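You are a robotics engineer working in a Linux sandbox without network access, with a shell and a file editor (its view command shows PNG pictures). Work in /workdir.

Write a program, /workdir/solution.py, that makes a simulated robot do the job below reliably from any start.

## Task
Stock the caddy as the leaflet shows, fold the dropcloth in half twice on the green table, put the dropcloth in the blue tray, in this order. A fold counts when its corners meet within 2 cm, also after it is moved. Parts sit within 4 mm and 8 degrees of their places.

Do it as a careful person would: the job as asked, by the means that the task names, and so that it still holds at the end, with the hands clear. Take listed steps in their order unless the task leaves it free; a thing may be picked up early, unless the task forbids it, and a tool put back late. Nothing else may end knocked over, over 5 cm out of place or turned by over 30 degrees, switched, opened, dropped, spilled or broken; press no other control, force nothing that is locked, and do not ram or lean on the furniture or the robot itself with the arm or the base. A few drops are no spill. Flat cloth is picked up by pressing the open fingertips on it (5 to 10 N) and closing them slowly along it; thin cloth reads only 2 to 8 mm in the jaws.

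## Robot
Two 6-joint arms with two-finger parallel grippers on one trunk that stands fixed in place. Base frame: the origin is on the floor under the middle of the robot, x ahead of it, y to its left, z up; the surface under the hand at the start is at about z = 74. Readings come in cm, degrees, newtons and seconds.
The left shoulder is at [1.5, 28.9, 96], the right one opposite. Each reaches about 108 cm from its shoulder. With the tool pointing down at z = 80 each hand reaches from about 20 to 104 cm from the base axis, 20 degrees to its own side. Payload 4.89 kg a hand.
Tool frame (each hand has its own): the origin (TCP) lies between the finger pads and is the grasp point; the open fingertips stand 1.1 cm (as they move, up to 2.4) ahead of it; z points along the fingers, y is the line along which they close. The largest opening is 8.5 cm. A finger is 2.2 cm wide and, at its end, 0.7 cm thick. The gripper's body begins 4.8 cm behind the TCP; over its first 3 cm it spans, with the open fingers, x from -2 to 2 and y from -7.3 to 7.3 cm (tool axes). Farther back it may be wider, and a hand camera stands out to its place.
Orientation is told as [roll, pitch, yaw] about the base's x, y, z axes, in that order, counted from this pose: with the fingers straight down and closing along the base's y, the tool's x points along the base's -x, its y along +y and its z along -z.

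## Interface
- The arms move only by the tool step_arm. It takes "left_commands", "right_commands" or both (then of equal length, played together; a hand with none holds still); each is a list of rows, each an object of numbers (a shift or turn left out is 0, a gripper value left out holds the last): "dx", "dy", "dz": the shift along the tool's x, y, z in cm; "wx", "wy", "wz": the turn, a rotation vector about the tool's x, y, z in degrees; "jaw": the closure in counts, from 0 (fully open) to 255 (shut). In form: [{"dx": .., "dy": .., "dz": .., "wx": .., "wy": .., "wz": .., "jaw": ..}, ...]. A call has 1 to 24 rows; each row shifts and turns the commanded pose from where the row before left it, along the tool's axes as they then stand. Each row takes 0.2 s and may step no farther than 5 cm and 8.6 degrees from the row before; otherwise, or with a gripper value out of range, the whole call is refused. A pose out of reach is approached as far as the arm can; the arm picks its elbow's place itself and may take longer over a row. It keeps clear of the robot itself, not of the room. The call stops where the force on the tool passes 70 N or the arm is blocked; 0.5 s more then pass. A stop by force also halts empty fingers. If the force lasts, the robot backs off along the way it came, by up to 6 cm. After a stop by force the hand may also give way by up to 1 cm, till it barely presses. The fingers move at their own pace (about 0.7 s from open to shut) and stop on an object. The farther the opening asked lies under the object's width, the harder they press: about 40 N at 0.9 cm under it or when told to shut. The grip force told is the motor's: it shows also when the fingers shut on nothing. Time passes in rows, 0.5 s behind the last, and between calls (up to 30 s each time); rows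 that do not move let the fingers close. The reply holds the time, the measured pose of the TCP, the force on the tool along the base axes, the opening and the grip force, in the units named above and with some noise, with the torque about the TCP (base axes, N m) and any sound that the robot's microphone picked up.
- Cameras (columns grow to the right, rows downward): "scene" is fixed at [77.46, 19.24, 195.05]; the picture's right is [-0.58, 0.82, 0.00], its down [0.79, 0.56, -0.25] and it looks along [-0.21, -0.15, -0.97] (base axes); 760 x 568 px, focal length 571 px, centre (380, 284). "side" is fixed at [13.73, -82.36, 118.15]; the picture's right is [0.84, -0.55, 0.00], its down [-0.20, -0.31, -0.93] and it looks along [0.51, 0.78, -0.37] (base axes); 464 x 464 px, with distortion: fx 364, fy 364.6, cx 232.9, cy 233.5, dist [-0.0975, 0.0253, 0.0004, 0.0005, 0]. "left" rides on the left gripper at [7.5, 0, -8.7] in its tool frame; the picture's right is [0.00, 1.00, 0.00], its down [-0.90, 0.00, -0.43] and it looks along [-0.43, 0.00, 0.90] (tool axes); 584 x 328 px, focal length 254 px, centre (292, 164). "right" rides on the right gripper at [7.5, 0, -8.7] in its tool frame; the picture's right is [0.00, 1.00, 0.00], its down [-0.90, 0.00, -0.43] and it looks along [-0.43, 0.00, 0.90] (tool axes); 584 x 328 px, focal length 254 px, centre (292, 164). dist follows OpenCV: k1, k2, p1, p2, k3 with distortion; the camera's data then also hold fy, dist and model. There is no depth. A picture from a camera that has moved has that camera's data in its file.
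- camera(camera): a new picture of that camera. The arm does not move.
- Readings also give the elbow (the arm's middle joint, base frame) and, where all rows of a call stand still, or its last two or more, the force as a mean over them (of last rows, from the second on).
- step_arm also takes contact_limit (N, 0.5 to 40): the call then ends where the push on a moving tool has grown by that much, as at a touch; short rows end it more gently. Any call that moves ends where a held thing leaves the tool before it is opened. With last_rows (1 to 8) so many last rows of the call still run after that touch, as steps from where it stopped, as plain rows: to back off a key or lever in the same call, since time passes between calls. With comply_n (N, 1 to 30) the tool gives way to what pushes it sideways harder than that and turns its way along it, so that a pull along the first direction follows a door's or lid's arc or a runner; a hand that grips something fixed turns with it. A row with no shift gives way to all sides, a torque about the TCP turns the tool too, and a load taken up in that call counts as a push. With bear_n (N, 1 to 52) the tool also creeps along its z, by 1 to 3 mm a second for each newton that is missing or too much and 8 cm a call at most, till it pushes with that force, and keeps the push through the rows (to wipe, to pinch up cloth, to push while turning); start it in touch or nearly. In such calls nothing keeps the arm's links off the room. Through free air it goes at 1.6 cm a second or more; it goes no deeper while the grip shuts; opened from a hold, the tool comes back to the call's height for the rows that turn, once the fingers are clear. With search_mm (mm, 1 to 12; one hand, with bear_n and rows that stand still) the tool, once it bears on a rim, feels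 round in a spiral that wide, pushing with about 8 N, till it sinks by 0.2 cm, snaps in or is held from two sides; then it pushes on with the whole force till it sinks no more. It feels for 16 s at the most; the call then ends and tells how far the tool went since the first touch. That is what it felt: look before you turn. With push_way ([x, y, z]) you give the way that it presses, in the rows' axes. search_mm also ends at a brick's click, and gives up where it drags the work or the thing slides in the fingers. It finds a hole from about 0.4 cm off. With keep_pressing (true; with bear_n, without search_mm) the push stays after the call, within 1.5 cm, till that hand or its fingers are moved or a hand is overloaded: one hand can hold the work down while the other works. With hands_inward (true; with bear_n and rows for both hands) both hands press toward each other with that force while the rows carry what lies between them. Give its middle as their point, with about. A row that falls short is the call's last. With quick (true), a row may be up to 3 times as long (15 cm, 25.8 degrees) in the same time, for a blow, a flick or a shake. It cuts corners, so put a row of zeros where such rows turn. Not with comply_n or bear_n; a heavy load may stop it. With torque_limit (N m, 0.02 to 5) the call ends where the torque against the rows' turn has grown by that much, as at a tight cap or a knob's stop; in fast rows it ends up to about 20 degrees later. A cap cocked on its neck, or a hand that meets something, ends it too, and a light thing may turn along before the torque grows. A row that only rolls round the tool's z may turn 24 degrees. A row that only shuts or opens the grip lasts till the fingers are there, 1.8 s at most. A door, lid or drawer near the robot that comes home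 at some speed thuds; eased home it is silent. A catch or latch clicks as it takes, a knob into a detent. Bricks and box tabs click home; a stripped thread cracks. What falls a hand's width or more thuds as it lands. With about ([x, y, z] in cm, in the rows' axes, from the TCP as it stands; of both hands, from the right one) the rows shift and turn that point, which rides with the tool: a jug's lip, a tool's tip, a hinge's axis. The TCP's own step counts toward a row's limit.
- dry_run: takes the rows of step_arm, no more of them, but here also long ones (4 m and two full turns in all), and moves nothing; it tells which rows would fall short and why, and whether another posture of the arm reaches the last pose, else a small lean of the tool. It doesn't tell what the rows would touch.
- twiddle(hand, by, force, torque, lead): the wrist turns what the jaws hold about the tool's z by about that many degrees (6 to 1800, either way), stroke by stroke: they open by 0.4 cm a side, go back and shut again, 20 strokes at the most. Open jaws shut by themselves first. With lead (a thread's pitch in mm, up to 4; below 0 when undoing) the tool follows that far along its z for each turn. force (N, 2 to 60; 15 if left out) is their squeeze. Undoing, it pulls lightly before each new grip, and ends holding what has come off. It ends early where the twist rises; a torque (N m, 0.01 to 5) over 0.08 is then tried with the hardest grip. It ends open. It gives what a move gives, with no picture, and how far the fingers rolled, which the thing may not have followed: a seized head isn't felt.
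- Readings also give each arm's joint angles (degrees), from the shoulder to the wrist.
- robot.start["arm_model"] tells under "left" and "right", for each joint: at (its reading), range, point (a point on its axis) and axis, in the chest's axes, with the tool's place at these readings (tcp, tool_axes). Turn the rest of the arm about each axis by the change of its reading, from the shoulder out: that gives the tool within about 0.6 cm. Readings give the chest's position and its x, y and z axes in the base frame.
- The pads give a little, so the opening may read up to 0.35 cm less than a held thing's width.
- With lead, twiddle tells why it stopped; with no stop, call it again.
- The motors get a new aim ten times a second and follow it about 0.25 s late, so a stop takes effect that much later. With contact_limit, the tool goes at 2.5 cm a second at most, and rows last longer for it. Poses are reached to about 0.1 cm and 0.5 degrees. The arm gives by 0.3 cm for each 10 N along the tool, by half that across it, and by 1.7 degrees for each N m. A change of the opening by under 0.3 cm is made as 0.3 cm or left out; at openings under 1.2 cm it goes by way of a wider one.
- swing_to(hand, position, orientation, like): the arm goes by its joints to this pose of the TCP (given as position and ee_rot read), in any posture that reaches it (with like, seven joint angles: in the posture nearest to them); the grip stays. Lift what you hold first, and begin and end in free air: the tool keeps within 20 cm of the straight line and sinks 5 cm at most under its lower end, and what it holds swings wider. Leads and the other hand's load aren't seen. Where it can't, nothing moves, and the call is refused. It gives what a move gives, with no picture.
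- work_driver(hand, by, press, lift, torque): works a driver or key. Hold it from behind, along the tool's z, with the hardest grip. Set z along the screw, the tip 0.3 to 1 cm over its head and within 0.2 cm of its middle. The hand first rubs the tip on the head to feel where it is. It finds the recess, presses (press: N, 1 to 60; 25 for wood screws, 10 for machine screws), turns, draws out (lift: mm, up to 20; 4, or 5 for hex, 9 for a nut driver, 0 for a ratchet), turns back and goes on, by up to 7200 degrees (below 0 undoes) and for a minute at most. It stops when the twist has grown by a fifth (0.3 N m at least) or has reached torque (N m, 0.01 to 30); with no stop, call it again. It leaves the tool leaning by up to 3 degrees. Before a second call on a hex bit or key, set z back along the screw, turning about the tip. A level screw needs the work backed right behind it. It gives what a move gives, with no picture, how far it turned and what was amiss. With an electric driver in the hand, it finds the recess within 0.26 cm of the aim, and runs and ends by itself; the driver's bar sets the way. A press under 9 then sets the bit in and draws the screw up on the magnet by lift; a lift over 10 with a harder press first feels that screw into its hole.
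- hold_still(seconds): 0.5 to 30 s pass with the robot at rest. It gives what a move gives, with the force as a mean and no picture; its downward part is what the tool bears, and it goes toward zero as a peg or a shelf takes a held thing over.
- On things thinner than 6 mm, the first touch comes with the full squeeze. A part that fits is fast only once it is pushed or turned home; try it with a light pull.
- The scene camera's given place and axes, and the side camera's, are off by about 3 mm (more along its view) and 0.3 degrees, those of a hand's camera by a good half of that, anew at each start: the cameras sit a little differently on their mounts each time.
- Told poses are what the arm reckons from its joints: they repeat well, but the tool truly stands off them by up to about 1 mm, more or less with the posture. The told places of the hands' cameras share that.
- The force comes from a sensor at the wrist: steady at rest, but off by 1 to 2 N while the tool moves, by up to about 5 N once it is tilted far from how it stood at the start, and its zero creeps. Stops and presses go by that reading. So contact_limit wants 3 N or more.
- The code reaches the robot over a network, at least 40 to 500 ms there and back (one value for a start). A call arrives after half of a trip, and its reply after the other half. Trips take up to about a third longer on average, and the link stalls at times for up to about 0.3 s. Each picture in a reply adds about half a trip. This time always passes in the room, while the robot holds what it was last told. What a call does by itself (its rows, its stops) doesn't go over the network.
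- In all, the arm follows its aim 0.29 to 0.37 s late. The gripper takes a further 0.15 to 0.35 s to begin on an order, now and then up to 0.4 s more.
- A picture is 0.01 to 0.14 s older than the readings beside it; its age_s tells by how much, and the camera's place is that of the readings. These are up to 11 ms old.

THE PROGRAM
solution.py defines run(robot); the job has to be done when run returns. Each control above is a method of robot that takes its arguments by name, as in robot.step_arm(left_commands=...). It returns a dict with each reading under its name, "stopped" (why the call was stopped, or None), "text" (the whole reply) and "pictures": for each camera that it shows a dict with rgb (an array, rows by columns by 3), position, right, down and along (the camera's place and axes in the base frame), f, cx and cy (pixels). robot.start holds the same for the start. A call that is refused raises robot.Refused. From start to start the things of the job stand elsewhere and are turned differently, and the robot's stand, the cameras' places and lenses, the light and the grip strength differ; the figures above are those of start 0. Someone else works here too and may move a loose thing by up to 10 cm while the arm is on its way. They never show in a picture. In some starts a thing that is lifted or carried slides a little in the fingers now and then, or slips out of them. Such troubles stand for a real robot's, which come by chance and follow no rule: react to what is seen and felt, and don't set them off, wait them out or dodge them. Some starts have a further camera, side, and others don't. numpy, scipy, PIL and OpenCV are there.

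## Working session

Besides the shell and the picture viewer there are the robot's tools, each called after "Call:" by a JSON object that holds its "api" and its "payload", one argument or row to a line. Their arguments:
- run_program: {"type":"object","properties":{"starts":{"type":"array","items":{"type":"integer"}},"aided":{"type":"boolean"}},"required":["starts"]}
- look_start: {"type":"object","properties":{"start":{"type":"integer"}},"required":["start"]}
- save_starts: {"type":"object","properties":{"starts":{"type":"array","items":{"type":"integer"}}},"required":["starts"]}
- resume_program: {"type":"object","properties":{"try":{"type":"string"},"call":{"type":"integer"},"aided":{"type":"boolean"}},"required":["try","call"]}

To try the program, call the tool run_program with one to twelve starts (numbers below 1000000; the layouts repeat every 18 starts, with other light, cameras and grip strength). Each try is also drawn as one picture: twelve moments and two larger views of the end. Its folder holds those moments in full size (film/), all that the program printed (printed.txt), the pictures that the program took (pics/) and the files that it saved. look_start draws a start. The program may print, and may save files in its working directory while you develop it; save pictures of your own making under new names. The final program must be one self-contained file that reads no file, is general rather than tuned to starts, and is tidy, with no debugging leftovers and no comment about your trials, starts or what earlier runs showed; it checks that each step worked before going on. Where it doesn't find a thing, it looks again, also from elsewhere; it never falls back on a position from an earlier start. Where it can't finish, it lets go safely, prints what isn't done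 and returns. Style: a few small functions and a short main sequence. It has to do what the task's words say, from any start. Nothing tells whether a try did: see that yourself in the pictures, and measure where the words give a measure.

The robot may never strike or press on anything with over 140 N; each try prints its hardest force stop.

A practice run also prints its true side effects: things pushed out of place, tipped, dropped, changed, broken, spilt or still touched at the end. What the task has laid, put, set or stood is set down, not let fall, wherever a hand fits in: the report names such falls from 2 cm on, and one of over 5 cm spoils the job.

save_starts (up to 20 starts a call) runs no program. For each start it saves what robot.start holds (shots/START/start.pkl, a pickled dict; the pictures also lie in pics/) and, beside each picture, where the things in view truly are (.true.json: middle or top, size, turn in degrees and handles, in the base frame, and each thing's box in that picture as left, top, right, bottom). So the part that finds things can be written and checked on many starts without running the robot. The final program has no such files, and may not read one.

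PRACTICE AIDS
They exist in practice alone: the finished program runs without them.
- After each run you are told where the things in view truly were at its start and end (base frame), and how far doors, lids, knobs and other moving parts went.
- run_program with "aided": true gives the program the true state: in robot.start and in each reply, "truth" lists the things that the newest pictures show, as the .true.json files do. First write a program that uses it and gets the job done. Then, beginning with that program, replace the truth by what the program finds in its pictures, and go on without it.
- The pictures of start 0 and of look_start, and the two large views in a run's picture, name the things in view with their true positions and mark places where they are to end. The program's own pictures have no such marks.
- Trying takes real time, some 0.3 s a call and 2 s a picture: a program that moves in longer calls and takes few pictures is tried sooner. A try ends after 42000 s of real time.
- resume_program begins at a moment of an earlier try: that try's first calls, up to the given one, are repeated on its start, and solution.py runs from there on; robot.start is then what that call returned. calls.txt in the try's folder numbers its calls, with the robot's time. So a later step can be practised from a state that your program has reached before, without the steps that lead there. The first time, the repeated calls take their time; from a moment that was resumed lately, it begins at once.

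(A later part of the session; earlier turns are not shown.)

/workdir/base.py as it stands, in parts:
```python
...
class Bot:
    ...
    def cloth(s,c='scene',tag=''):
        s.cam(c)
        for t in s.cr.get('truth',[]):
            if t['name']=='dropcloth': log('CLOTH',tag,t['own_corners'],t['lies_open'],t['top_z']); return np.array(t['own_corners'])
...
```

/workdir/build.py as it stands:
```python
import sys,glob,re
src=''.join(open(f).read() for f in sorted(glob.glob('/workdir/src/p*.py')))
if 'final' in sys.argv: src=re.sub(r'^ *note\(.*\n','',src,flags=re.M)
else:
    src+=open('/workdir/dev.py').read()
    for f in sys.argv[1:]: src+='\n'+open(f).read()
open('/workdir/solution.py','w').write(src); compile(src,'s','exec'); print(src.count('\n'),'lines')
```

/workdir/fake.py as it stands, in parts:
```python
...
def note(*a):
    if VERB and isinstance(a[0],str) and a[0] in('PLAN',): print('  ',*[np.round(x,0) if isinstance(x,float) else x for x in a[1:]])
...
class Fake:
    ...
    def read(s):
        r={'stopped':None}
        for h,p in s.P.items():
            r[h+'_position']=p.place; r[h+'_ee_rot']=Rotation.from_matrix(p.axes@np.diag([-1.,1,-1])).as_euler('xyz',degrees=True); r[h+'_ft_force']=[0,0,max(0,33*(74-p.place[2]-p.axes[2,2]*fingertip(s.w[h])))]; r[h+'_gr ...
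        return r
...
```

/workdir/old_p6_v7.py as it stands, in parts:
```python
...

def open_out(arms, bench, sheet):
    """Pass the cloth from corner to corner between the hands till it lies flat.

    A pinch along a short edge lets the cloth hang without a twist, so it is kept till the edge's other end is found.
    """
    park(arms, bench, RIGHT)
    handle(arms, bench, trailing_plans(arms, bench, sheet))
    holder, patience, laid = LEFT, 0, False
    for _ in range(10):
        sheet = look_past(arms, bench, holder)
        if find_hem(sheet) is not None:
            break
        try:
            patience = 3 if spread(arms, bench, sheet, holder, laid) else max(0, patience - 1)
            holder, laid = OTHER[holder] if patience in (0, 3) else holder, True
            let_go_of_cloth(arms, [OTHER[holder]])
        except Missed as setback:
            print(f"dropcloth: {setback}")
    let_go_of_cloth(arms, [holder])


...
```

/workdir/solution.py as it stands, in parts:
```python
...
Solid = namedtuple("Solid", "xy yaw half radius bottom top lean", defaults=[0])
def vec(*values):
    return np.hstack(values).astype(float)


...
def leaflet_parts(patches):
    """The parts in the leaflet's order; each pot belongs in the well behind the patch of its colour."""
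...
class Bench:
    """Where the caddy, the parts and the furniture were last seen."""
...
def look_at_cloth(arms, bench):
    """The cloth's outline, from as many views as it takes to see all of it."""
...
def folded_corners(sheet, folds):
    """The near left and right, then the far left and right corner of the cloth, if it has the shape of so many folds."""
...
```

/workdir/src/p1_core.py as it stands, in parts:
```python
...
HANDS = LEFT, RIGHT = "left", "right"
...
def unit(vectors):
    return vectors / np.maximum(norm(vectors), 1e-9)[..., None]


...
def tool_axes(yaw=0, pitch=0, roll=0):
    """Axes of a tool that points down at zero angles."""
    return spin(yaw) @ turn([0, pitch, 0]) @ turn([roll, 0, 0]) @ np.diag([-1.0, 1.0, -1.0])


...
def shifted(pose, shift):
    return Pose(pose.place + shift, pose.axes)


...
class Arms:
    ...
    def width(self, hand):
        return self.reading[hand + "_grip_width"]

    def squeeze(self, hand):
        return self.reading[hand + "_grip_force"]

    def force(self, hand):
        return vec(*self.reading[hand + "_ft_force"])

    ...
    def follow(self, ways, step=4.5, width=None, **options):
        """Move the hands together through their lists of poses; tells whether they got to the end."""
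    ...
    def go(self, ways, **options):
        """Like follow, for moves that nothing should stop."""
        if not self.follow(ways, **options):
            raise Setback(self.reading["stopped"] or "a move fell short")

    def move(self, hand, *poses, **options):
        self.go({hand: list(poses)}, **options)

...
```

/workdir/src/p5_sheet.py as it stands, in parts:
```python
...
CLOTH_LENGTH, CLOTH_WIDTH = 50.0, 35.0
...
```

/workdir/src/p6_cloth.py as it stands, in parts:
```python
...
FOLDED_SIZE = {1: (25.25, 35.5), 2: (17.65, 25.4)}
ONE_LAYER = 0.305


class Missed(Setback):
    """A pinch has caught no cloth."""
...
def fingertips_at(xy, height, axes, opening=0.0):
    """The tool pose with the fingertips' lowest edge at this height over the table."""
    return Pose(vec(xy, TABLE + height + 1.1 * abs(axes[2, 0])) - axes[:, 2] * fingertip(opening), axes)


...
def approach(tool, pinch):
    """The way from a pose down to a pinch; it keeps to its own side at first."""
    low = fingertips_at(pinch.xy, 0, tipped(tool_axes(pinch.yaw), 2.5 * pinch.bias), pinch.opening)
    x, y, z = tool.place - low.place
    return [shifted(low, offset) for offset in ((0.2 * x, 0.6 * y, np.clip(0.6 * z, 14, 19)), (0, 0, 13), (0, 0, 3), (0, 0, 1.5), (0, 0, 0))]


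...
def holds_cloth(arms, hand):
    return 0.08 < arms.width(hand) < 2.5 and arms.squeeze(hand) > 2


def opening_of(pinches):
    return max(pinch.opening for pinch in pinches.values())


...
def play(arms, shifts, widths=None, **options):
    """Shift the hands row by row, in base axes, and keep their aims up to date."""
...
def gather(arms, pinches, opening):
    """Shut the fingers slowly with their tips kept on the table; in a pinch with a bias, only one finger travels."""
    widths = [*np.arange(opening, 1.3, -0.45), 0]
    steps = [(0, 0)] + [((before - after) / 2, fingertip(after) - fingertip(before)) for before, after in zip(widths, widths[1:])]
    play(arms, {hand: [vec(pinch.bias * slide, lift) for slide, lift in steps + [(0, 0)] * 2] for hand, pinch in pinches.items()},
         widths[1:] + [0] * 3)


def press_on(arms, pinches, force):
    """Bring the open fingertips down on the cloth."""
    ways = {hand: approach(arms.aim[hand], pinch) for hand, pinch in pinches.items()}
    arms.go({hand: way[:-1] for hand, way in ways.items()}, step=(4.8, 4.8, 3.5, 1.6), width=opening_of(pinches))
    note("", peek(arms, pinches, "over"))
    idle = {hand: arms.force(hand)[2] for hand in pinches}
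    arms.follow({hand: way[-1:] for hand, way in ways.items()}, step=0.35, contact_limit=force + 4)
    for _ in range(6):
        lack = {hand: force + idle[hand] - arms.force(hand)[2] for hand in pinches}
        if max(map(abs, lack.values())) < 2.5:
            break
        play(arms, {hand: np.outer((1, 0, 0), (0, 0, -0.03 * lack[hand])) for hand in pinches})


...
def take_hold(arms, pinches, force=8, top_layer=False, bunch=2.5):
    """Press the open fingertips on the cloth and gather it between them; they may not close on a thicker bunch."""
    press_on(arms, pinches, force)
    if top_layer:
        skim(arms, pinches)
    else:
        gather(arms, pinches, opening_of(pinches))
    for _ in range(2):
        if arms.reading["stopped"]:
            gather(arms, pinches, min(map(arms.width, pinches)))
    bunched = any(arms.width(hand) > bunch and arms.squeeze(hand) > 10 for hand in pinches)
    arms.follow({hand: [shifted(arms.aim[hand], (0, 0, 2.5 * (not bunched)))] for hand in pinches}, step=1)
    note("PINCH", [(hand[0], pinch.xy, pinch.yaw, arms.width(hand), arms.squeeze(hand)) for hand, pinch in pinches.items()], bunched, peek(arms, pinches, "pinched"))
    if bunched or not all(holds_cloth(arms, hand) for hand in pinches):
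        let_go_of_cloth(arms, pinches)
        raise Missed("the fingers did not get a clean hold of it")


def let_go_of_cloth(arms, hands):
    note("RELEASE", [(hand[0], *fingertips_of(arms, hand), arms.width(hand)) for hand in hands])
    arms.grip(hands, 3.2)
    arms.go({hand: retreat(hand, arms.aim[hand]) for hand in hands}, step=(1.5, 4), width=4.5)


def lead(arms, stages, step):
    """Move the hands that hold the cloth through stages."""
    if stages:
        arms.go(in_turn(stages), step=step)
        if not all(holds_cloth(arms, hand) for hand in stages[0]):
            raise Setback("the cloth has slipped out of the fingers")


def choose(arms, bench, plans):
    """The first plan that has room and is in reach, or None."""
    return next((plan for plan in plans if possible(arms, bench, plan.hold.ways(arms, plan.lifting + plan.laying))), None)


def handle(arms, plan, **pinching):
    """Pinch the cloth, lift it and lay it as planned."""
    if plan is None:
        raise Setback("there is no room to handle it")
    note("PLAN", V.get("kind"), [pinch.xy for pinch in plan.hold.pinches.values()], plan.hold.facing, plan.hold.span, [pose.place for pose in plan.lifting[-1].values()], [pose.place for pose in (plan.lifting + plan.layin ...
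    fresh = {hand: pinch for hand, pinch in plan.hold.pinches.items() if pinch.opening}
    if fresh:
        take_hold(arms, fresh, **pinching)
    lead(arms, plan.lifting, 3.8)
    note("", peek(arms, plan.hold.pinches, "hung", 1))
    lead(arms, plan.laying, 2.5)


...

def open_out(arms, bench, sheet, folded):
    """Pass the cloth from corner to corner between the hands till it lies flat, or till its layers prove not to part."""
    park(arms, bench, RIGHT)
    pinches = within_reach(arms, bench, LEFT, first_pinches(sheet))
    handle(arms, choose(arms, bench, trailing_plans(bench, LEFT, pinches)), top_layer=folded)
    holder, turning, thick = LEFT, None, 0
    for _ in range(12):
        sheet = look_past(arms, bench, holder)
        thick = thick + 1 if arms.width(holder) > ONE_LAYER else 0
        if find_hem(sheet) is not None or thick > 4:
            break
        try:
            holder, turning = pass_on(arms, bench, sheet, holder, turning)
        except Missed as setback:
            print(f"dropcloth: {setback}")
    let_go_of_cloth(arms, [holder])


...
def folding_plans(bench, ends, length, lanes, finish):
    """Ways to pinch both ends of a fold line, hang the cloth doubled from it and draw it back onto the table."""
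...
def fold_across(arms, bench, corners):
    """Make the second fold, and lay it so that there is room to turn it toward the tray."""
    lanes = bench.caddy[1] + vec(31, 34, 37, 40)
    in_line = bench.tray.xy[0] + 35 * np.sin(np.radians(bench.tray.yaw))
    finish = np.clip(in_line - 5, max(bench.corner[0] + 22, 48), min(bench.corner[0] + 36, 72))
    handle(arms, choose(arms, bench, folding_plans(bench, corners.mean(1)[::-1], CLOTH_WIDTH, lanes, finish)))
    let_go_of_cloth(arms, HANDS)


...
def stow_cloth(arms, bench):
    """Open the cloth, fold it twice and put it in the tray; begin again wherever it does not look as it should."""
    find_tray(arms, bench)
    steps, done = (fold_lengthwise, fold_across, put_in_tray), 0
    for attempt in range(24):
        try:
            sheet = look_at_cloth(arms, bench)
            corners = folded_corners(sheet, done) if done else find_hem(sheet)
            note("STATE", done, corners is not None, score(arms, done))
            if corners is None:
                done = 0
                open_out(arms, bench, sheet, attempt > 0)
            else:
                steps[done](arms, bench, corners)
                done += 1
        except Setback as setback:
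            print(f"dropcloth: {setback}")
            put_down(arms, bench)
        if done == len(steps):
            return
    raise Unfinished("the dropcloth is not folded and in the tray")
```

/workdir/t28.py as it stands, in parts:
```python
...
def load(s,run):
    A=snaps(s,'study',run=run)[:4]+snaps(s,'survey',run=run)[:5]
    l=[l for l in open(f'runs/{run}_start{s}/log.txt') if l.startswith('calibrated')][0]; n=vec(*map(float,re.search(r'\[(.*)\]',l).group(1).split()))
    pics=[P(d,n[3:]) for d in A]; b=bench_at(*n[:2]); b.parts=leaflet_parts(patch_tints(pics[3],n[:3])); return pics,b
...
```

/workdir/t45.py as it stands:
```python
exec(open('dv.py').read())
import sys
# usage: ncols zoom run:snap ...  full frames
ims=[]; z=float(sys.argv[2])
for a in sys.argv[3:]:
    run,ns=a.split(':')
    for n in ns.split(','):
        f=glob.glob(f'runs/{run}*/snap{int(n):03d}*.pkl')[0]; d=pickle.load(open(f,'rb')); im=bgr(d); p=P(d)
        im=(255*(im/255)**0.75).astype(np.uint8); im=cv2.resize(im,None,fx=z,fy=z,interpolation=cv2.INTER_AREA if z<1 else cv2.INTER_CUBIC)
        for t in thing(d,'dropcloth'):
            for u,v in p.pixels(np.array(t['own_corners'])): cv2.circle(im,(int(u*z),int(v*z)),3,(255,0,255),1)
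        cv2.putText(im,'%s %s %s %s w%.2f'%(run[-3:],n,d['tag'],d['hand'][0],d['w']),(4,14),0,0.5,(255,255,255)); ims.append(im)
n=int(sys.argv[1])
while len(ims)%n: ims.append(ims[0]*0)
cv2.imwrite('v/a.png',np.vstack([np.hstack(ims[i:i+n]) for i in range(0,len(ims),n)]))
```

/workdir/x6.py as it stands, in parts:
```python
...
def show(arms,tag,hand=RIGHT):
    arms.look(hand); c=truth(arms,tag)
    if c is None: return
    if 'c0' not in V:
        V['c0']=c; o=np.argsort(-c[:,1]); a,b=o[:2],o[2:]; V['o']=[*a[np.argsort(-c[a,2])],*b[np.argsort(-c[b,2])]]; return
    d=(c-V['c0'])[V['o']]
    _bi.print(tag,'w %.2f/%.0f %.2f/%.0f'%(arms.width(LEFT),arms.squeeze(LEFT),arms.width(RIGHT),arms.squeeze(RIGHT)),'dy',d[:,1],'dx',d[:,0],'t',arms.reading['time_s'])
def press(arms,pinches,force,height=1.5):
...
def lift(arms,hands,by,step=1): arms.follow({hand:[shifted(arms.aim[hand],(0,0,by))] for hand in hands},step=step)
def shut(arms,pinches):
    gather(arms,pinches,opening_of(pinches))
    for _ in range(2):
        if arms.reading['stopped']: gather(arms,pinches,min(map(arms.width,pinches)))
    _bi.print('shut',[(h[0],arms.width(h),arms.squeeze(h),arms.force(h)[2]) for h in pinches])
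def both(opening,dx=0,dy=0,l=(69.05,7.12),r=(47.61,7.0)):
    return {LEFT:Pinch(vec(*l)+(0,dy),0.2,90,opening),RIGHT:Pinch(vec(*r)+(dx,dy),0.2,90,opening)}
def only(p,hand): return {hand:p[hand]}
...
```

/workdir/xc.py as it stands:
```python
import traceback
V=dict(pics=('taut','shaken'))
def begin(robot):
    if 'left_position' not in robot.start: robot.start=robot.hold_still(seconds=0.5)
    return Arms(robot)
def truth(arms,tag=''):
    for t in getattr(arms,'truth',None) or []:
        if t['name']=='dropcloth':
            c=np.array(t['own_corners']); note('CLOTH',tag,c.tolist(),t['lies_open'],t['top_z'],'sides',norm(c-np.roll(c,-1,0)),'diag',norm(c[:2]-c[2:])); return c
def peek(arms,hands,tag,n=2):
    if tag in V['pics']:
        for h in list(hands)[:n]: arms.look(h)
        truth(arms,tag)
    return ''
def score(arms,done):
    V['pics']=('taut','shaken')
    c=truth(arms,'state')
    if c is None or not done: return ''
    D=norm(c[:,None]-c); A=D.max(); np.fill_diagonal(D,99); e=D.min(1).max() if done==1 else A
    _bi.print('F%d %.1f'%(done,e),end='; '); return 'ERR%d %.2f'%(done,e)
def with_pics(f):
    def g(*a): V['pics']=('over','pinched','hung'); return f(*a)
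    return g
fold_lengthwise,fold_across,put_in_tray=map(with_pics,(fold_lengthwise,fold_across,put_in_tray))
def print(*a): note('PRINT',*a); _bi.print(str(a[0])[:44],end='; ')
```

View /workdir/v/a.png

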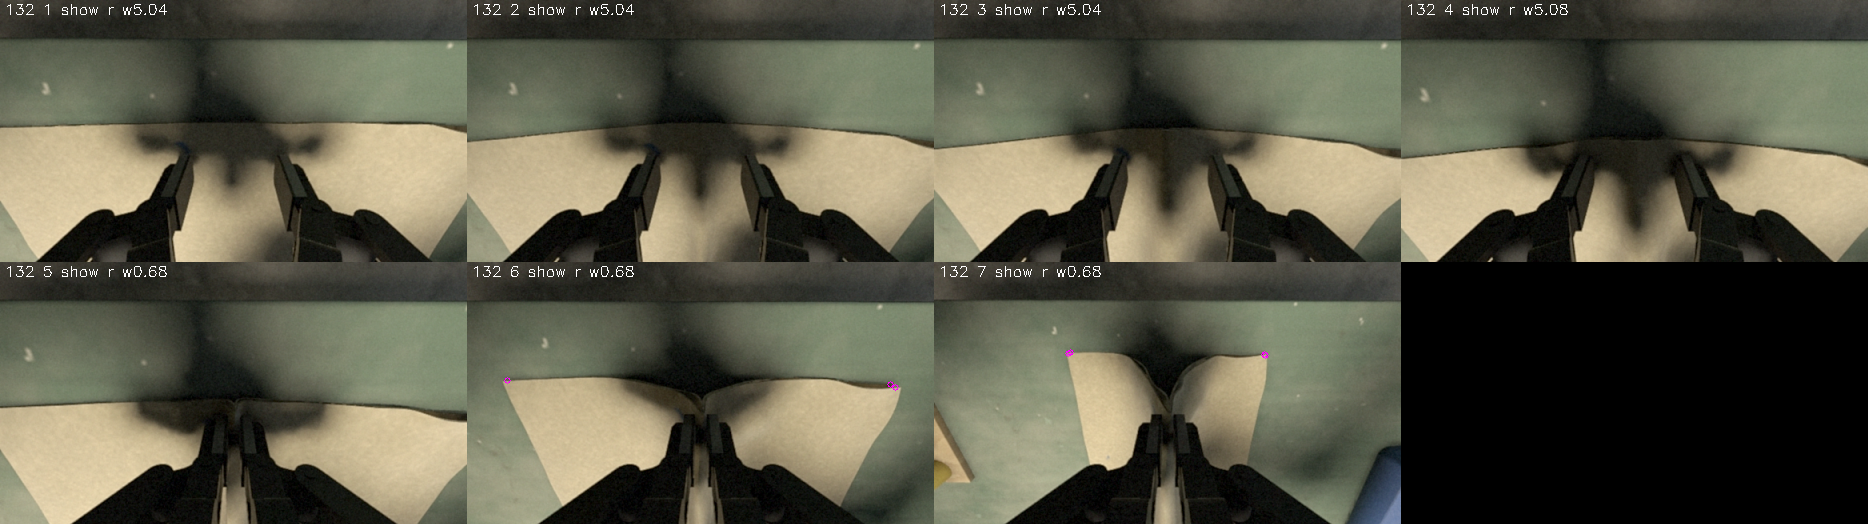

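Call:
{"api": "resume_program", "payload": {
  "try": "027_start132",
  "call": 466,
  "aided": true
}}

```text
start 132: the program ran to its end; ended at 552 s after 23 calls; force stops 0; side effects: tk cloth is still touched; picture: runs/030_start132/film.png
truly, at the start (base frame, cm): sage sample pot middle [79.0, -34.2, 76.9], turned -96.0 degrees; brick sample pot middle [78.4, -3.1, 76.9], turned -39.0 degrees; slate sample pot middle [68.2, -28.5, 76.9], turned 62.0 degrees; trim sample pot middle [81.2, -13.3, 76.9], turned 123.0 degrees; mini roller sleeve middle [69.1, -48.4, 79.0], turned -9.0 degrees; mini roller sleeve middle [67.7, -38.9, 79.0], turned 109.0 degrees; painter tape roll middle [80.8, -24.0, 75.8], turned 99.0 degrees; wall filler bottle middle [86.0, -41.2, 79.0], turned -22.0 degrees; sanding block middle [77.9, -47.1, 77.3], turned -83.0 degrees; dropcloth middle [64.2, 5.4, 76.4], its own corners [[59.7, 8.9, 74.1], [66.9, -7.5, 76.5], [63.9, 8.5, 82.3], [66.5, 20.8, 74.1]], 17% lying open; green table top [75.5, 10.0, 74.0], turned -90.0 degrees; blue tray top [72.7, 48.2, 74.4], turned -84.0 degrees; paint caddy middle [54.0, -33.0, 77.0], turned -90.0 degrees
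truly, at the end (base frame, cm): sage sample pot middle [49.5, -23.4, 77.8], turned -99.0 degrees; brick sample pot middle [49.4, -29.8, 77.8], turned -2.0 degrees; slate sample pot middle [49.4, -36.3, 77.8], turned 101.0 degrees; trim sample pot middle [49.4, -42.6, 77.8], turned 162.0 degrees; mini roller sleeve middle [55.0, -23.2, 79.9], turned -10.0 degrees; mini roller sleeve middle [60.8, -23.3, 79.9], turned 107.0 degrees; painter tape roll middle [58.1, -33.0, 76.7], turned 34.0 degrees; wall filler bottle middle [58.0, -33.1, 79.9], turned -22.0 degrees; sanding block middle [57.8, -43.0, 78.2], turned -90.0 degrees; dropcloth middle [59.1, 7.5, 77.0], its own corners [[48.1, 21.8, 74.1], [46.3, 18.6, 74.1], [45.8, -3.4, 74.1], [49.0, -7.4, 74.1]], 39% lying open; green table top [75.5, 10.0, 74.0], turned -90.0 degrees; blue tray top [72.7, 48.3, 74.4], turned -85.0 degrees; blue tray middle [72.7, 48.3, 76.0], turned -85.0 degrees; paint caddy middle [54.1, -33.0, 77.0], turned -90.0 degrees
shut [('l', 0.24, 29.1, np.float64(6.9))]
L lifted w 0.24/29 5.04/0 dy [ 0.1  0.1  0.1  0.2] dx [ 1.8  1.8  2.4  2.4] t 534.6
shut [('r', 0.56, 3.9, np.float64(6.7))]
R shut w 0.24/29 0.56/4 dy [-1.7 -0.4  2.1  1.0] dx [ 1.2  1.7  1.3  2.0] t 548.6
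high w 0.24/29 0.24/29 dy [-5.9 -2.7  7.3  3.5] dx [ 0.7  2.6  0.0  3.3] t 552.1
```

```bash
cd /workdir
cat > x7.py <<'E'
def experiment(arms):
    p=both(5,0,0.6); l=only(p,LEFT)
    press(arms,l,8); shut(arms,l); lift(arms,[LEFT],5,2); show(arms,'L lifted')
    r=only(both(5,5+0.9,0.6),RIGHT)
    arms.go({LEFT:[shifted(arms.aim[LEFT],(5,0,0))],RIGHT:[shifted(arms.aim[RIGHT],(5.9,0.6,1.5))]},step=2); show(arms,'L dragged')
    press(arms,r,8); show(arms,'R pressed'); shut(arms,r); show(arms,'R shut'); lift(arms,[RIGHT],5,2)
    lift(arms,HANDS,6,2.5); show(arms,'high')
E
python3 build.py xc.py x6.py x7.py
```

```text
1747 lines
```

Call:
{"api": "resume_program", "payload": {
  "try": "027_start132",
  "call": 466,
  "aided": true
}}

```text
start 132: the program ran to its end; ended at 554 s after 27 calls; force stops 0; side effects: tk cloth is still touched; picture: runs/031_start132/film.png
truly, at the start (base frame, cm): sage sample pot middle [79.0, -34.2, 76.9], turned -96.0 degrees; brick sample pot middle [78.4, -3.1, 76.9], turned -39.0 degrees; slate sample pot middle [68.2, -28.5, 76.9], turned 62.0 degrees; trim sample pot middle [81.2, -13.3, 76.9], turned 123.0 degrees; mini roller sleeve middle [69.1, -48.4, 79.0], turned -9.0 degrees; mini roller sleeve middle [67.7, -38.9, 79.0], turned 109.0 degrees; painter tape roll middle [80.8, -24.0, 75.8], turned 99.0 degrees; wall filler bottle middle [86.0, -41.2, 79.0], turned -22.0 degrees; sanding block middle [77.9, -47.1, 77.3], turned -83.0 degrees; dropcloth middle [64.2, 5.4, 76.4], its own corners [[59.7, 8.9, 74.1], [66.9, -7.5, 76.5], [63.9, 8.5, 82.3], [66.5, 20.8, 74.1]], 17% lying open; green table top [75.5, 10.0, 74.0], turned -90.0 degrees; blue tray top [72.7, 48.2, 74.4], turned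 -84.0 degrees; paint caddy middle [54.0, -33.0, 77.0], turned -90.0 degrees
truly, at the end (base frame, cm): sage sample pot middle [49.5, -23.4, 77.8], turned -99.0 degrees; brick sample pot middle [49.4, -29.8, 77.8], turned -2.0 degrees; slate sample pot middle [49.4, -36.3, 77.8], turned 101.0 degrees; trim sample pot middle [49.4, -42.6, 77.8], turned 162.0 degrees; mini roller sleeve middle [55.0, -23.2, 79.9], turned -10.0 degrees; mini roller sleeve middle [60.8, -23.3, 79.9], turned 107.0 degrees; painter tape roll middle [58.1, -33.0, 76.7], turned 34.0 degrees; wall filler bottle middle [58.0, -33.1, 79.9], turned -22.0 degrees; sanding block middle [57.8, -43.0, 78.2], turned -90.0 degrees; dropcloth middle [62.0, 7.6, 79.5], its own corners [[49.0, 12.5, 74.1], [49.0, 11.1, 74.6], [48.3, 3.0, 74.4], [48.8, 1.4, 74.1]], 22% lying open; green table top [75.5, 10.0, 74.0], turned -90.0 degrees; blue tray top [72.7, 48.3, 74.4], turned -85.0 degrees; blue tray middle [72.7, 48.3, 76.0], turned -85.0 degrees; paint caddy middle [54.1, -33.0, 77.0], turned -90.0 degrees
shut [('l', 0.56, 4.4, np.float64(6.4))]
L lifted w 0.56/4 5.04/0 dy [-0.3 -0.2  0.5  0.6] dx [ 1.9  1.8  2.5  2.5] t 538.6
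L dragged w 0.56/3 5.04/0 dy [-2.5 -2.5  3.3  3.3] dx [ 5.3  5.3  5.3  5.3] t 540.3
R pressed w 0.56/3 5.08/1 dy [-2.5 -2.5  3.3  3.3] dx [ 5.3  5.3  5.2  5.3] t 544.5
shut [('r', 0.76, 25.4, np.float64(8.8))]
R shut w 0.56/3 0.76/25 dy [-4.5 -3.7  5.9  4.9] dx [ 4.7  4.9  4.2  4.7] t 550.0
high w 0.56/3 0.40/28 dy [-13.4 -12.0  13.7  12.3] dx [ 3.4  3.5  2.5  3.1] t 553.6
```

```bash
cd /workdir; python3 t45.py 3 1 031_start132:2,3,4,5,6; grep "^  >" runs/031_start132/log.txt | cut -c1-140 | tail -12
```

```text
  > play l 3 [69.07, 7.69, 76.32] [0.0, 0.1, 0.1] F [-2.2, 0.5, 6.5] w 5.08 0.7 t 528.3 57 
  > play l 12 [69.13, 7.57, 76.68] [-0.1, -0.2, 0.1] F [-1.3, -1.7, 6.4] w 0.56 4.4 t 537.2 225 
  > lift l 3 [69.04, 7.74, 81.39] [0.0, -0.2, 0.2] F [-0.9, -0.1, -0.5] w 0.56 3.5 t 538.6 251 
  > experiment l 4 [74.02, 7.67, 81.39] [0.0, -0.1, 0.2] F [-1.0, -0.2, 0.3] w 0.56 3.4 t 540.3 279 
  > experiment r 4 [53.64, 7.53, 79.18] [0.0, 0.0, 0.2] F [-0.5, -0.4, -0.4] w 5.04 0.1 t 540.3 279 
  > press r 1 [53.54, 7.55, 77.66] [0.0, 0.0, 0.2] F [-0.1, -0.4, 0.8] w 5.04 0.1 t 541.5 297 
  > press r 5 [53.55, 7.56, 76.31] [0.0, 0.0, 0.2] F [-0.9, -0.2, 3.7] w 5.08 0.4 t 543.2 326 
  > play r 3 [53.56, 7.57, 76.29] [0.0, 0.0, 0.2] F [-1.1, -0.8, 6.8] w 5.08 1.1 t 544.5 347 
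  > play r 12 [53.6, 7.66, 76.71] [0.4, -0.3, 0.2] F [-1.0, -0.3, 8.8] w 0.76 25.4 t 550.0 454 
  > lift r 3 [53.54, 7.55, 81.3] [0.2, -0.2, 0.2] F [0.4, -0.4, -2.0] w 0.4 29.1 t 552.2 499 
  > lift l 3 [73.99, 7.7, 87.41] [0.0, -0.1, 0.2] F [-1.6, 0.0, -0.1] w 0.56 3.0 t 553.6 525 
  > lift r 3 [53.53, 7.55, 87.36] [0.2, -0.2, 0.2] F [1.3, -0.2, -0.9] w 0.4 28.5 t 553.6 525 
```

View /workdir/v/a.png

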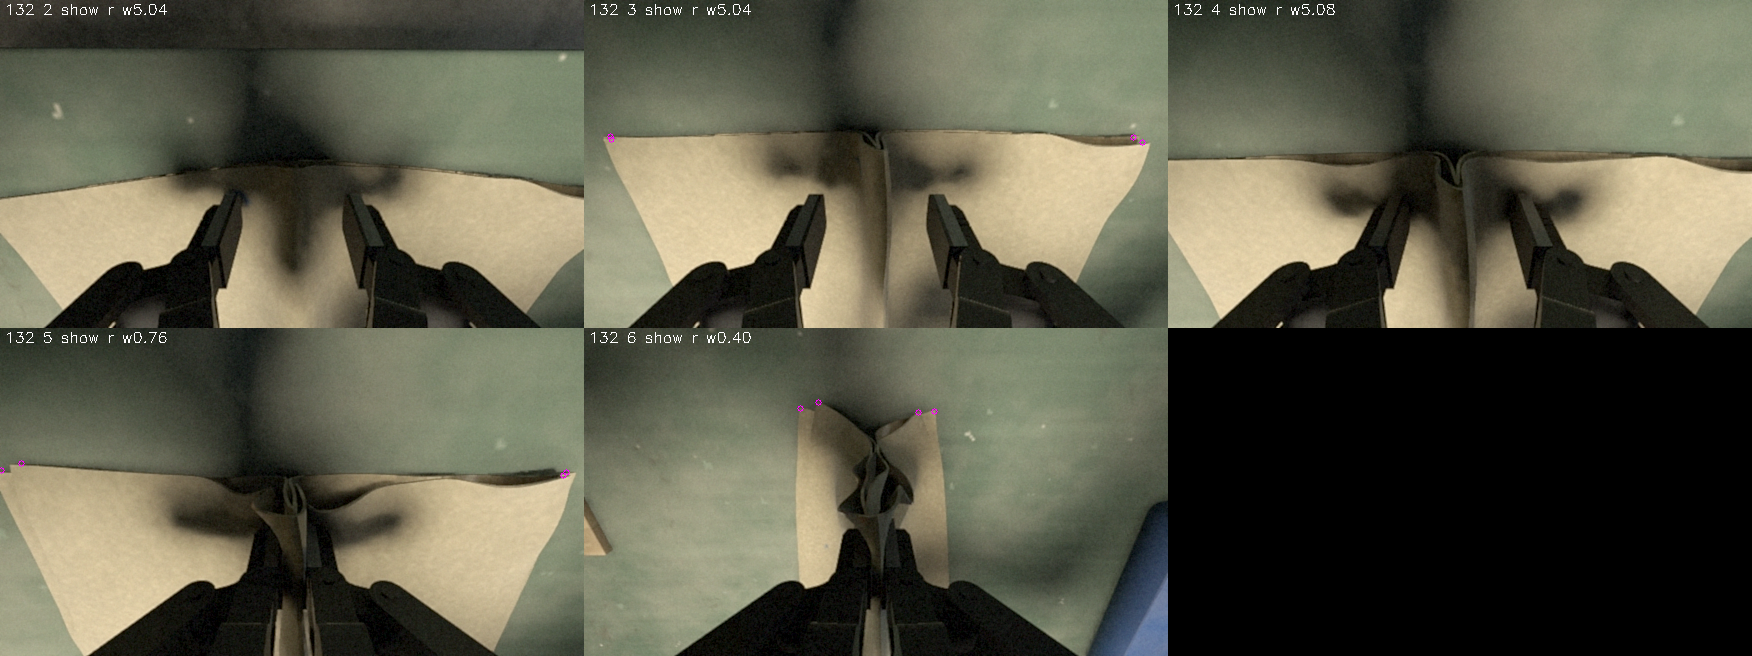

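```bash
cd /workdir; cp src/p6_cloth.py old_p6_v8.py; grep -n "Bench(" -B6 -A4 fake.py | head -40; python3 - <<'E'
s=open('src/p6_cloth.py').read()
a=s.index('def press_on('); b=s.index('def let_go_of_cloth(')
s=s[:a]+'''def hover(arms, pinches):
    """Bring the open fingertips just over their pinches."""
    arms.go({hand: approach(arms.aim[hand], pinch)[:-1] for hand, pinch in pinches.items()},
            step=(4.8, 4.8, 3.5, 1.6), width=opening_of(pinches))


def press_on(arms, pinches, force):
    """Press the hovering fingertips on the cloth."""
    idle = {hand: arms.force(hand)[2] for hand in pinches}
    arms.follow({hand: approach(arms.aim[hand], pinch)[-1:] for hand, pinch in pinches.items()}, step=0.35, contact_limit=force + 4)
    for _ in range(6):
        lack = {hand: force + idle[hand] - arms.force(hand)[2] for hand in pinches}
        if max(map(abs, lack.values())) < 2.5:
            break
        play(arms, {hand: np.outer((1, 0, 0), (0, 0, -0.03 * lack[hand])) for hand in pinches})


def pinch_up(arms, pinches, force=8, bunch=2.5):
    """Gather the cloth between the hovering fingertips and lift it a little; they may not close on a thicker bunch."""
    note("", peek(arms, pinches, "over"))
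    press_on(arms, pinches, force)
    gather(arms, pinches, opening_of(pinches))
    for _ in range(2):
        if arms.reading["stopped"]:
            gather(arms, pinches, min(map(arms.width, pinches)))
    bunched = any(arms.width(hand) > bunch and arms.squeeze(hand) > 10 for hand in pinches)
    arms.follow({hand: [shifted(arms.aim[hand], (0, 0, 2.5 * (not bunched)))] for hand in pinches}, step=1)
    note("PINCH", [(hand[0], pinch.xy, pinch.yaw, arms.width(hand), arms.squeeze(hand)) for hand, pinch in pinches.items()], bunched, peek(arms, pinches, "pinched"))
    if bunched or not all(holds_cloth(arms, hand) and arms.width(hand) > 0.145 for hand in pinches):
        let_go_of_cloth(arms, pinches)
        raise Missed("the fingers did not get a clean hold of it")


def take_hold(arms, pinches, **pinching):
    hover(arms, pinches)
    pinch_up(arms, pinches, **pinching)


def take_fin(arms, pinches):
    """Drag the doubled cloth by its fold till both layers stand up as a fin, and take that at the open edge.

    The pinches are those after the drag.
    """
    back = FIN_DRAG * unit(pinches[RIGHT].xy - pinches[LEFT].xy)
    before = {hand: pinch._replace(xy=pinch.xy + back) for hand, pinch in pinches.items()}
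    hover(arms, before)
    pinch_up(arms, {LEFT: before[LEFT]})
    arms.go({hand: [fingertips_at(pinch.xy, 5, tool_axes(pinch.yaw)) for pinch in (before[hand], pinches[hand])] for hand in HANDS}, step=2)
    note("", peek(arms, [RIGHT], "fin"))
    arms.move(RIGHT, fingertips_at(pinches[RIGHT].xy, 0.8, tool_axes(pinches[RIGHT].yaw)), step=1.5)
    play(arms, {RIGHT: np.zeros((6, 3))}, (4, 3, 2, 1, 0, 0))
    lead(arms, [{LEFT: arms.aim[LEFT], RIGHT: shifted(arms.aim[RIGHT], (0, 0, 4))}], 1.5)
    note("FIN", arms.width(LEFT), arms.width(RIGHT), peek(arms, [RIGHT], "fin"))


'''+s[b:]
s=s.replace('def handle(arms, plan, **pinching):','def handle(arms, plan, take=take_hold, **pinching):').replace('        take_hold(arms, fresh, **pinching)','        take(arms, fresh, **pinching)')
s=s.replace('ONE_LAYER = 0.305\n','ONE_LAYER, FIN_DRAG = 0.305, 5\n')
s=s.replace('def open_out(arms, bench, sheet, folded):','def open_out(arms, bench, sheet):').replace('pinches)), top_layer=folded)','pinches)))').replace('open_out(arms, bench, sheet, attempt > 0)','open_out(arms, bench, sheet)')
s=s.replace('''    handle(arms, choose(arms, bench, folding_plans(bench, corners.mean(1)[::-1], CLOTH_WIDTH, lanes, finish)))
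''','''    ends = corners.mean(1)[::-1]
    handle(arms, choose(arms, bench, folding_plans(bench, ends + FIN_DRAG * unit(ends[0] - ends[1]), CLOTH_WIDTH, lanes, finish)), take_fin)
''')
open('src/p6_cloth.py','w').write(s)
E
sed -i "s/V\['pics'\]=('over','pinched','hung')/V['pics']=('pinched','hung','fin')/" xc.py; grep -n "^FOLD 1" runs/027_start132/log.txt | head -1; grep -m1 -i "shelf\|corner" runs/027_start132/log.txt; grep -n "def study_bench" -A32 src/p4_stock.py
```

```text
427:FOLD 1 [25.49 25.38] [35.86 35.58] 0.52 apart 0.60
81:def study_bench(arms):
82-    """Find the caddy, calibrate the right camera on it, then find the furniture and the parts."""
83-    for eye in ((42, -35), (58, -35), (45, -10), (35, -55), (45, 15)):
84-        first = arms.view(RIGHT, vec(*eye, TABLE + 48), width=1.5)
85-        caddy = find_caddy([first], vec(*eye) + (8, 0), (28, 32))
86-        if caddy is not None:
87-            break
88-    else:
89-        raise Setback("the caddy was not found")
90-    views = ((-3, -4, 30, 70, 15), (-3, 4, 30, -70, 15), (-5, 0, 34, 0, 20))
91-    close = [arms.view(RIGHT, vec(caddy[:2] + (x, y), TABLE + z), yaw, pitch) for x, y, z, yaw, pitch in views]
92-    wide = survey_views(arms, caddy)
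93-    caddy, arms.camera_error[RIGHT] = calibrate([first, wide[0], *close], caddy)
94-    pictures = [picture.correct(arms.camera_error[RIGHT]) for picture in [first, *close, *wide]]
95-    bench = Bench(caddy, *find_furniture(pictures, caddy), leaflet_parts(patch_tints(close[-1], caddy)))
96-    note("bench", bench.caddy, bench.corner - caddy[:2], bench.shelf - caddy[:2])
97-    find_parts(pictures, bench)
98-    return bench
99-
100-
101-def find_parts(pictures, bench):
102-    """Note where each part that is not yet seated stands."""
103-    low, high = bench.corner + (2.6, -1), vec(bench.shelf[0] + 2, bench.caddy[1] + 45)
104-    for part in bench.parts:
105-        part.pose = None
106-    for part in bench.parts:
107-        if not part.seated:
108-            others = bench.part_solids()
109-            found = find_standing(pictures, part, (low + high) / 2, (high - low) / 2, 0.2)
110-            part.pose = next((pose for pose in found if gap(pose.place + (0, 0, 2), others) > 1), None)
111-
112-
113-def survey(arms, bench):
```

```bash
cd /workdir; grep -m1 "^bench" runs/027_start132/log.txt; python3 -c "
import pickle,glob
print(pickle.load(open(glob.glob('runs/027_start132/snap070*')[0],'rb'))['err'].tolist())"
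cat > x7.py <<'E'
def experiment(arms):
    caddy=vec(53.97,-32.98,0.2); parts=leaflet_parts(np.eye(4,3))
    for p in parts: p.seated=True
    bench=Bench(caddy,caddy[:2]+(-13.5,-20),caddy[:2]+(35.7,3),parts); bench.tray=Solid(vec(72.92,48.24),5.8,vec(14.28,10.36),2,74,78)
    fold_across(arms,bench,np.array([[[45.61,24.9],[45.61,-10.6]],[[71.05,25.02],[71.05,-10.48]]]))
    sheet=look_at_cloth(arms,bench); corners=folded_corners(sheet,2); note('STATE',2,corners is not None,score(arms,2))
    _bi.print(corners)
    if corners is not None: put_in_tray(arms,bench,corners); score(arms,3)
E
python3 build.py xc.py x6.py x7.py; grep -n "^def \(lift\|press\|shut\|both\|only\|show\)\b" solution.py
```

```text
bench [ 53.87 -32.98  -0.02] [-13.4 -19.9] [35.92  3.  ]
[-0.012340342185708486, -0.11706311004381593, 0.2361729410076081, 0.02907062141910268, 0.04447876803309285, 0.17245966305696753]
1759 lines
1722:def show(arms,tag,hand=RIGHT):
1729:def press(arms,pinches,force,height=1.5):
1738:def lift(arms,hands,by,step=1): arms.follow({hand:[shifted(arms.aim[hand],(0,0,by))] for hand in hands},step=step)
1739:def shut(arms,pinches):
1744:def both(opening,dx=0,dy=0,l=(69.05,7.12),r=(47.61,7.0)):
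1746:def only(p,hand): return {hand:p[hand]}
```

Call:
{"api": "resume_program", "payload": {
  "try": "027_start132",
  "call": 466,
  "aided": true
}}

```text
start 132: the program ran to its end; ended at 577 s after 35 calls; force stops 0; side effects: none; picture: runs/032_start132/film.png
truly, at the start (base frame, cm): sage sample pot middle [79.0, -34.2, 76.9], turned -96.0 degrees; brick sample pot middle [78.4, -3.1, 76.9], turned -39.0 degrees; slate sample pot middle [68.2, -28.5, 76.9], turned 62.0 degrees; trim sample pot middle [81.2, -13.3, 76.9], turned 123.0 degrees; mini roller sleeve middle [69.1, -48.4, 79.0], turned -9.0 degrees; mini roller sleeve middle [67.7, -38.9, 79.0], turned 109.0 degrees; painter tape roll middle [80.8, -24.0, 75.8], turned 99.0 degrees; wall filler bottle middle [86.0, -41.2, 79.0], turned -22.0 degrees; sanding block middle [77.9, -47.1, 77.3], turned -83.0 degrees; dropcloth middle [64.2, 5.4, 76.4], its own corners [[59.7, 8.9, 74.1], [66.9, -7.5, 76.5], [63.9, 8.5, 82.3], [66.5, 20.8, 74.1]], 17% lying open; green table top [75.5, 10.0, 74.0], turned -90.0 degrees; blue tray top [72.7, 48.2, 74.4], turned -84.0 degrees; paint caddy middle [54.0, -33.0, 77.0], turned -90.0 degrees
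truly, at the end (base frame, cm): sage sample pot middle [49.5, -23.4, 77.8], turned -99.0 degrees; brick sample pot middle [49.4, -29.8, 77.8], turned -2.0 degrees; slate sample pot middle [49.4, -36.3, 77.8], turned 101.0 degrees; trim sample pot middle [49.4, -42.6, 77.8], turned 162.0 degrees; mini roller sleeve middle [55.0, -23.2, 79.9], turned -10.0 degrees; mini roller sleeve middle [60.8, -23.3, 79.9], turned 107.0 degrees; painter tape roll middle [58.1, -33.0, 76.7], turned 34.0 degrees; wall filler bottle middle [58.0, -33.1, 79.9], turned -22.0 degrees; sanding block middle [57.8, -43.0, 78.2], turned -90.0 degrees; dropcloth middle [64.0, -1.9, 74.4], its own corners [[55.2, -14.3, 74.7], [56.0, -14.4, 74.7], [56.4, -14.2, 74.1], [55.2, -13.7, 74.1]], 27% lying open; green table top [75.5, 10.0, 74.0], turned -90.0 degrees; blue tray top [72.7, 48.3, 74.4], turned -85.0 degrees; leaflet middle [100.2, -30.0, 97.3], turned -90.0 degrees
F2 1.3; None
```

```bash
cd /workdir; grep -v "^  >\|snap" runs/032_start132/log.txt | cut -c1-220
```

```text
CLOTH start ((45.50 24.50 74.10) (45.60 24.50 74.80) (45.80 -10.70 74.30) (45.70 -10.90 74.10)) 0.51 75.10 sides [  0.7  35.2   0.3  35.4] diag [ 35.2  35.4]
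PLAN None ([ 74.0   7.3] [ 52.6   7.2]) 0 21.84 ([ 32.5   8.9  96.5] [ 32.5 -12.9  96.5]) ([ 72.5   8.9  77.4] [ 72.5 -12.9  77.4]) (90.00 90.00)
 
CLOTH pinched ((47.30 24.60 74.10) (47.50 24.70 74.70) (47.40 -10.70 74.30) (47.30 -10.80 74.10)) 0.48 78.00 sides [  0.6  35.4   0.2  35.4] diag [ 35.3  35.5]
PINCH ((l [ 69.1   7.3] 0.27 0.24 29.00)) False 
CLOTH fin ((51.80 23.10 74.20) (51.90 23.10 74.90) (52.40 -9.30 74.30) (52.30 -9.40 74.10)) 0.44 80.70 sides [  0.7  32.4   0.2  32.5] diag [ 32.4  32.5]
 
CLOTH fin ((51.40 21.90 74.10) (51.50 21.80 74.50) (51.60 -7.70 74.30) (51.50 -7.80 74.10)) 0.42 80.70 sides [  0.4  29.5   0.2  29.7] diag [ 29.6  29.6]
FIN 0.24 0.52 
CLOTH hung ((31.50 -14.10 77.40) (30.90 -14.40 79.00) (32.20 -14.00 77.90) (32.10 -13.70 77.20)) 0.06 95.80 sides [ 1.7  1.7  0.8  0.7] diag [ 0.9  2.3]
 
RELEASE ((l [ 71.5   8.9] 1.20 0.24) (r [ 71.5 -12.9] 1.20 0.52))
CLOTH seen ((55.20 -14.30 74.70) (56.00 -14.40 74.70) (56.40 -14.20 74.10) (55.20 -13.70 74.10)) 0.27 76.80 sides [ 0.8  0.7  1.3  0.8] diag [ 1.3  1.2]
sheet 477.15 True (([ 55.4 -14.7] 0.30) ([ 73.9 -15.1] 0.56) ([ 73.0  10.8] 0.40) ([ 55.8  11.6] 0.41)) False
FOLD 2 [ 17.8  19.0] [ 26.4  25.8] 0.56 apart 2.84
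CLOTH state ((55.20 -14.30 74.70) (56.00 -14.40 74.70) (56.40 -14.20 74.10) (55.20 -13.70 74.10)) 0.27 76.80 sides [ 0.8  0.7  1.3  0.8] diag [ 1.3  1.2]
STATE 2 False ERR2 1.35
```

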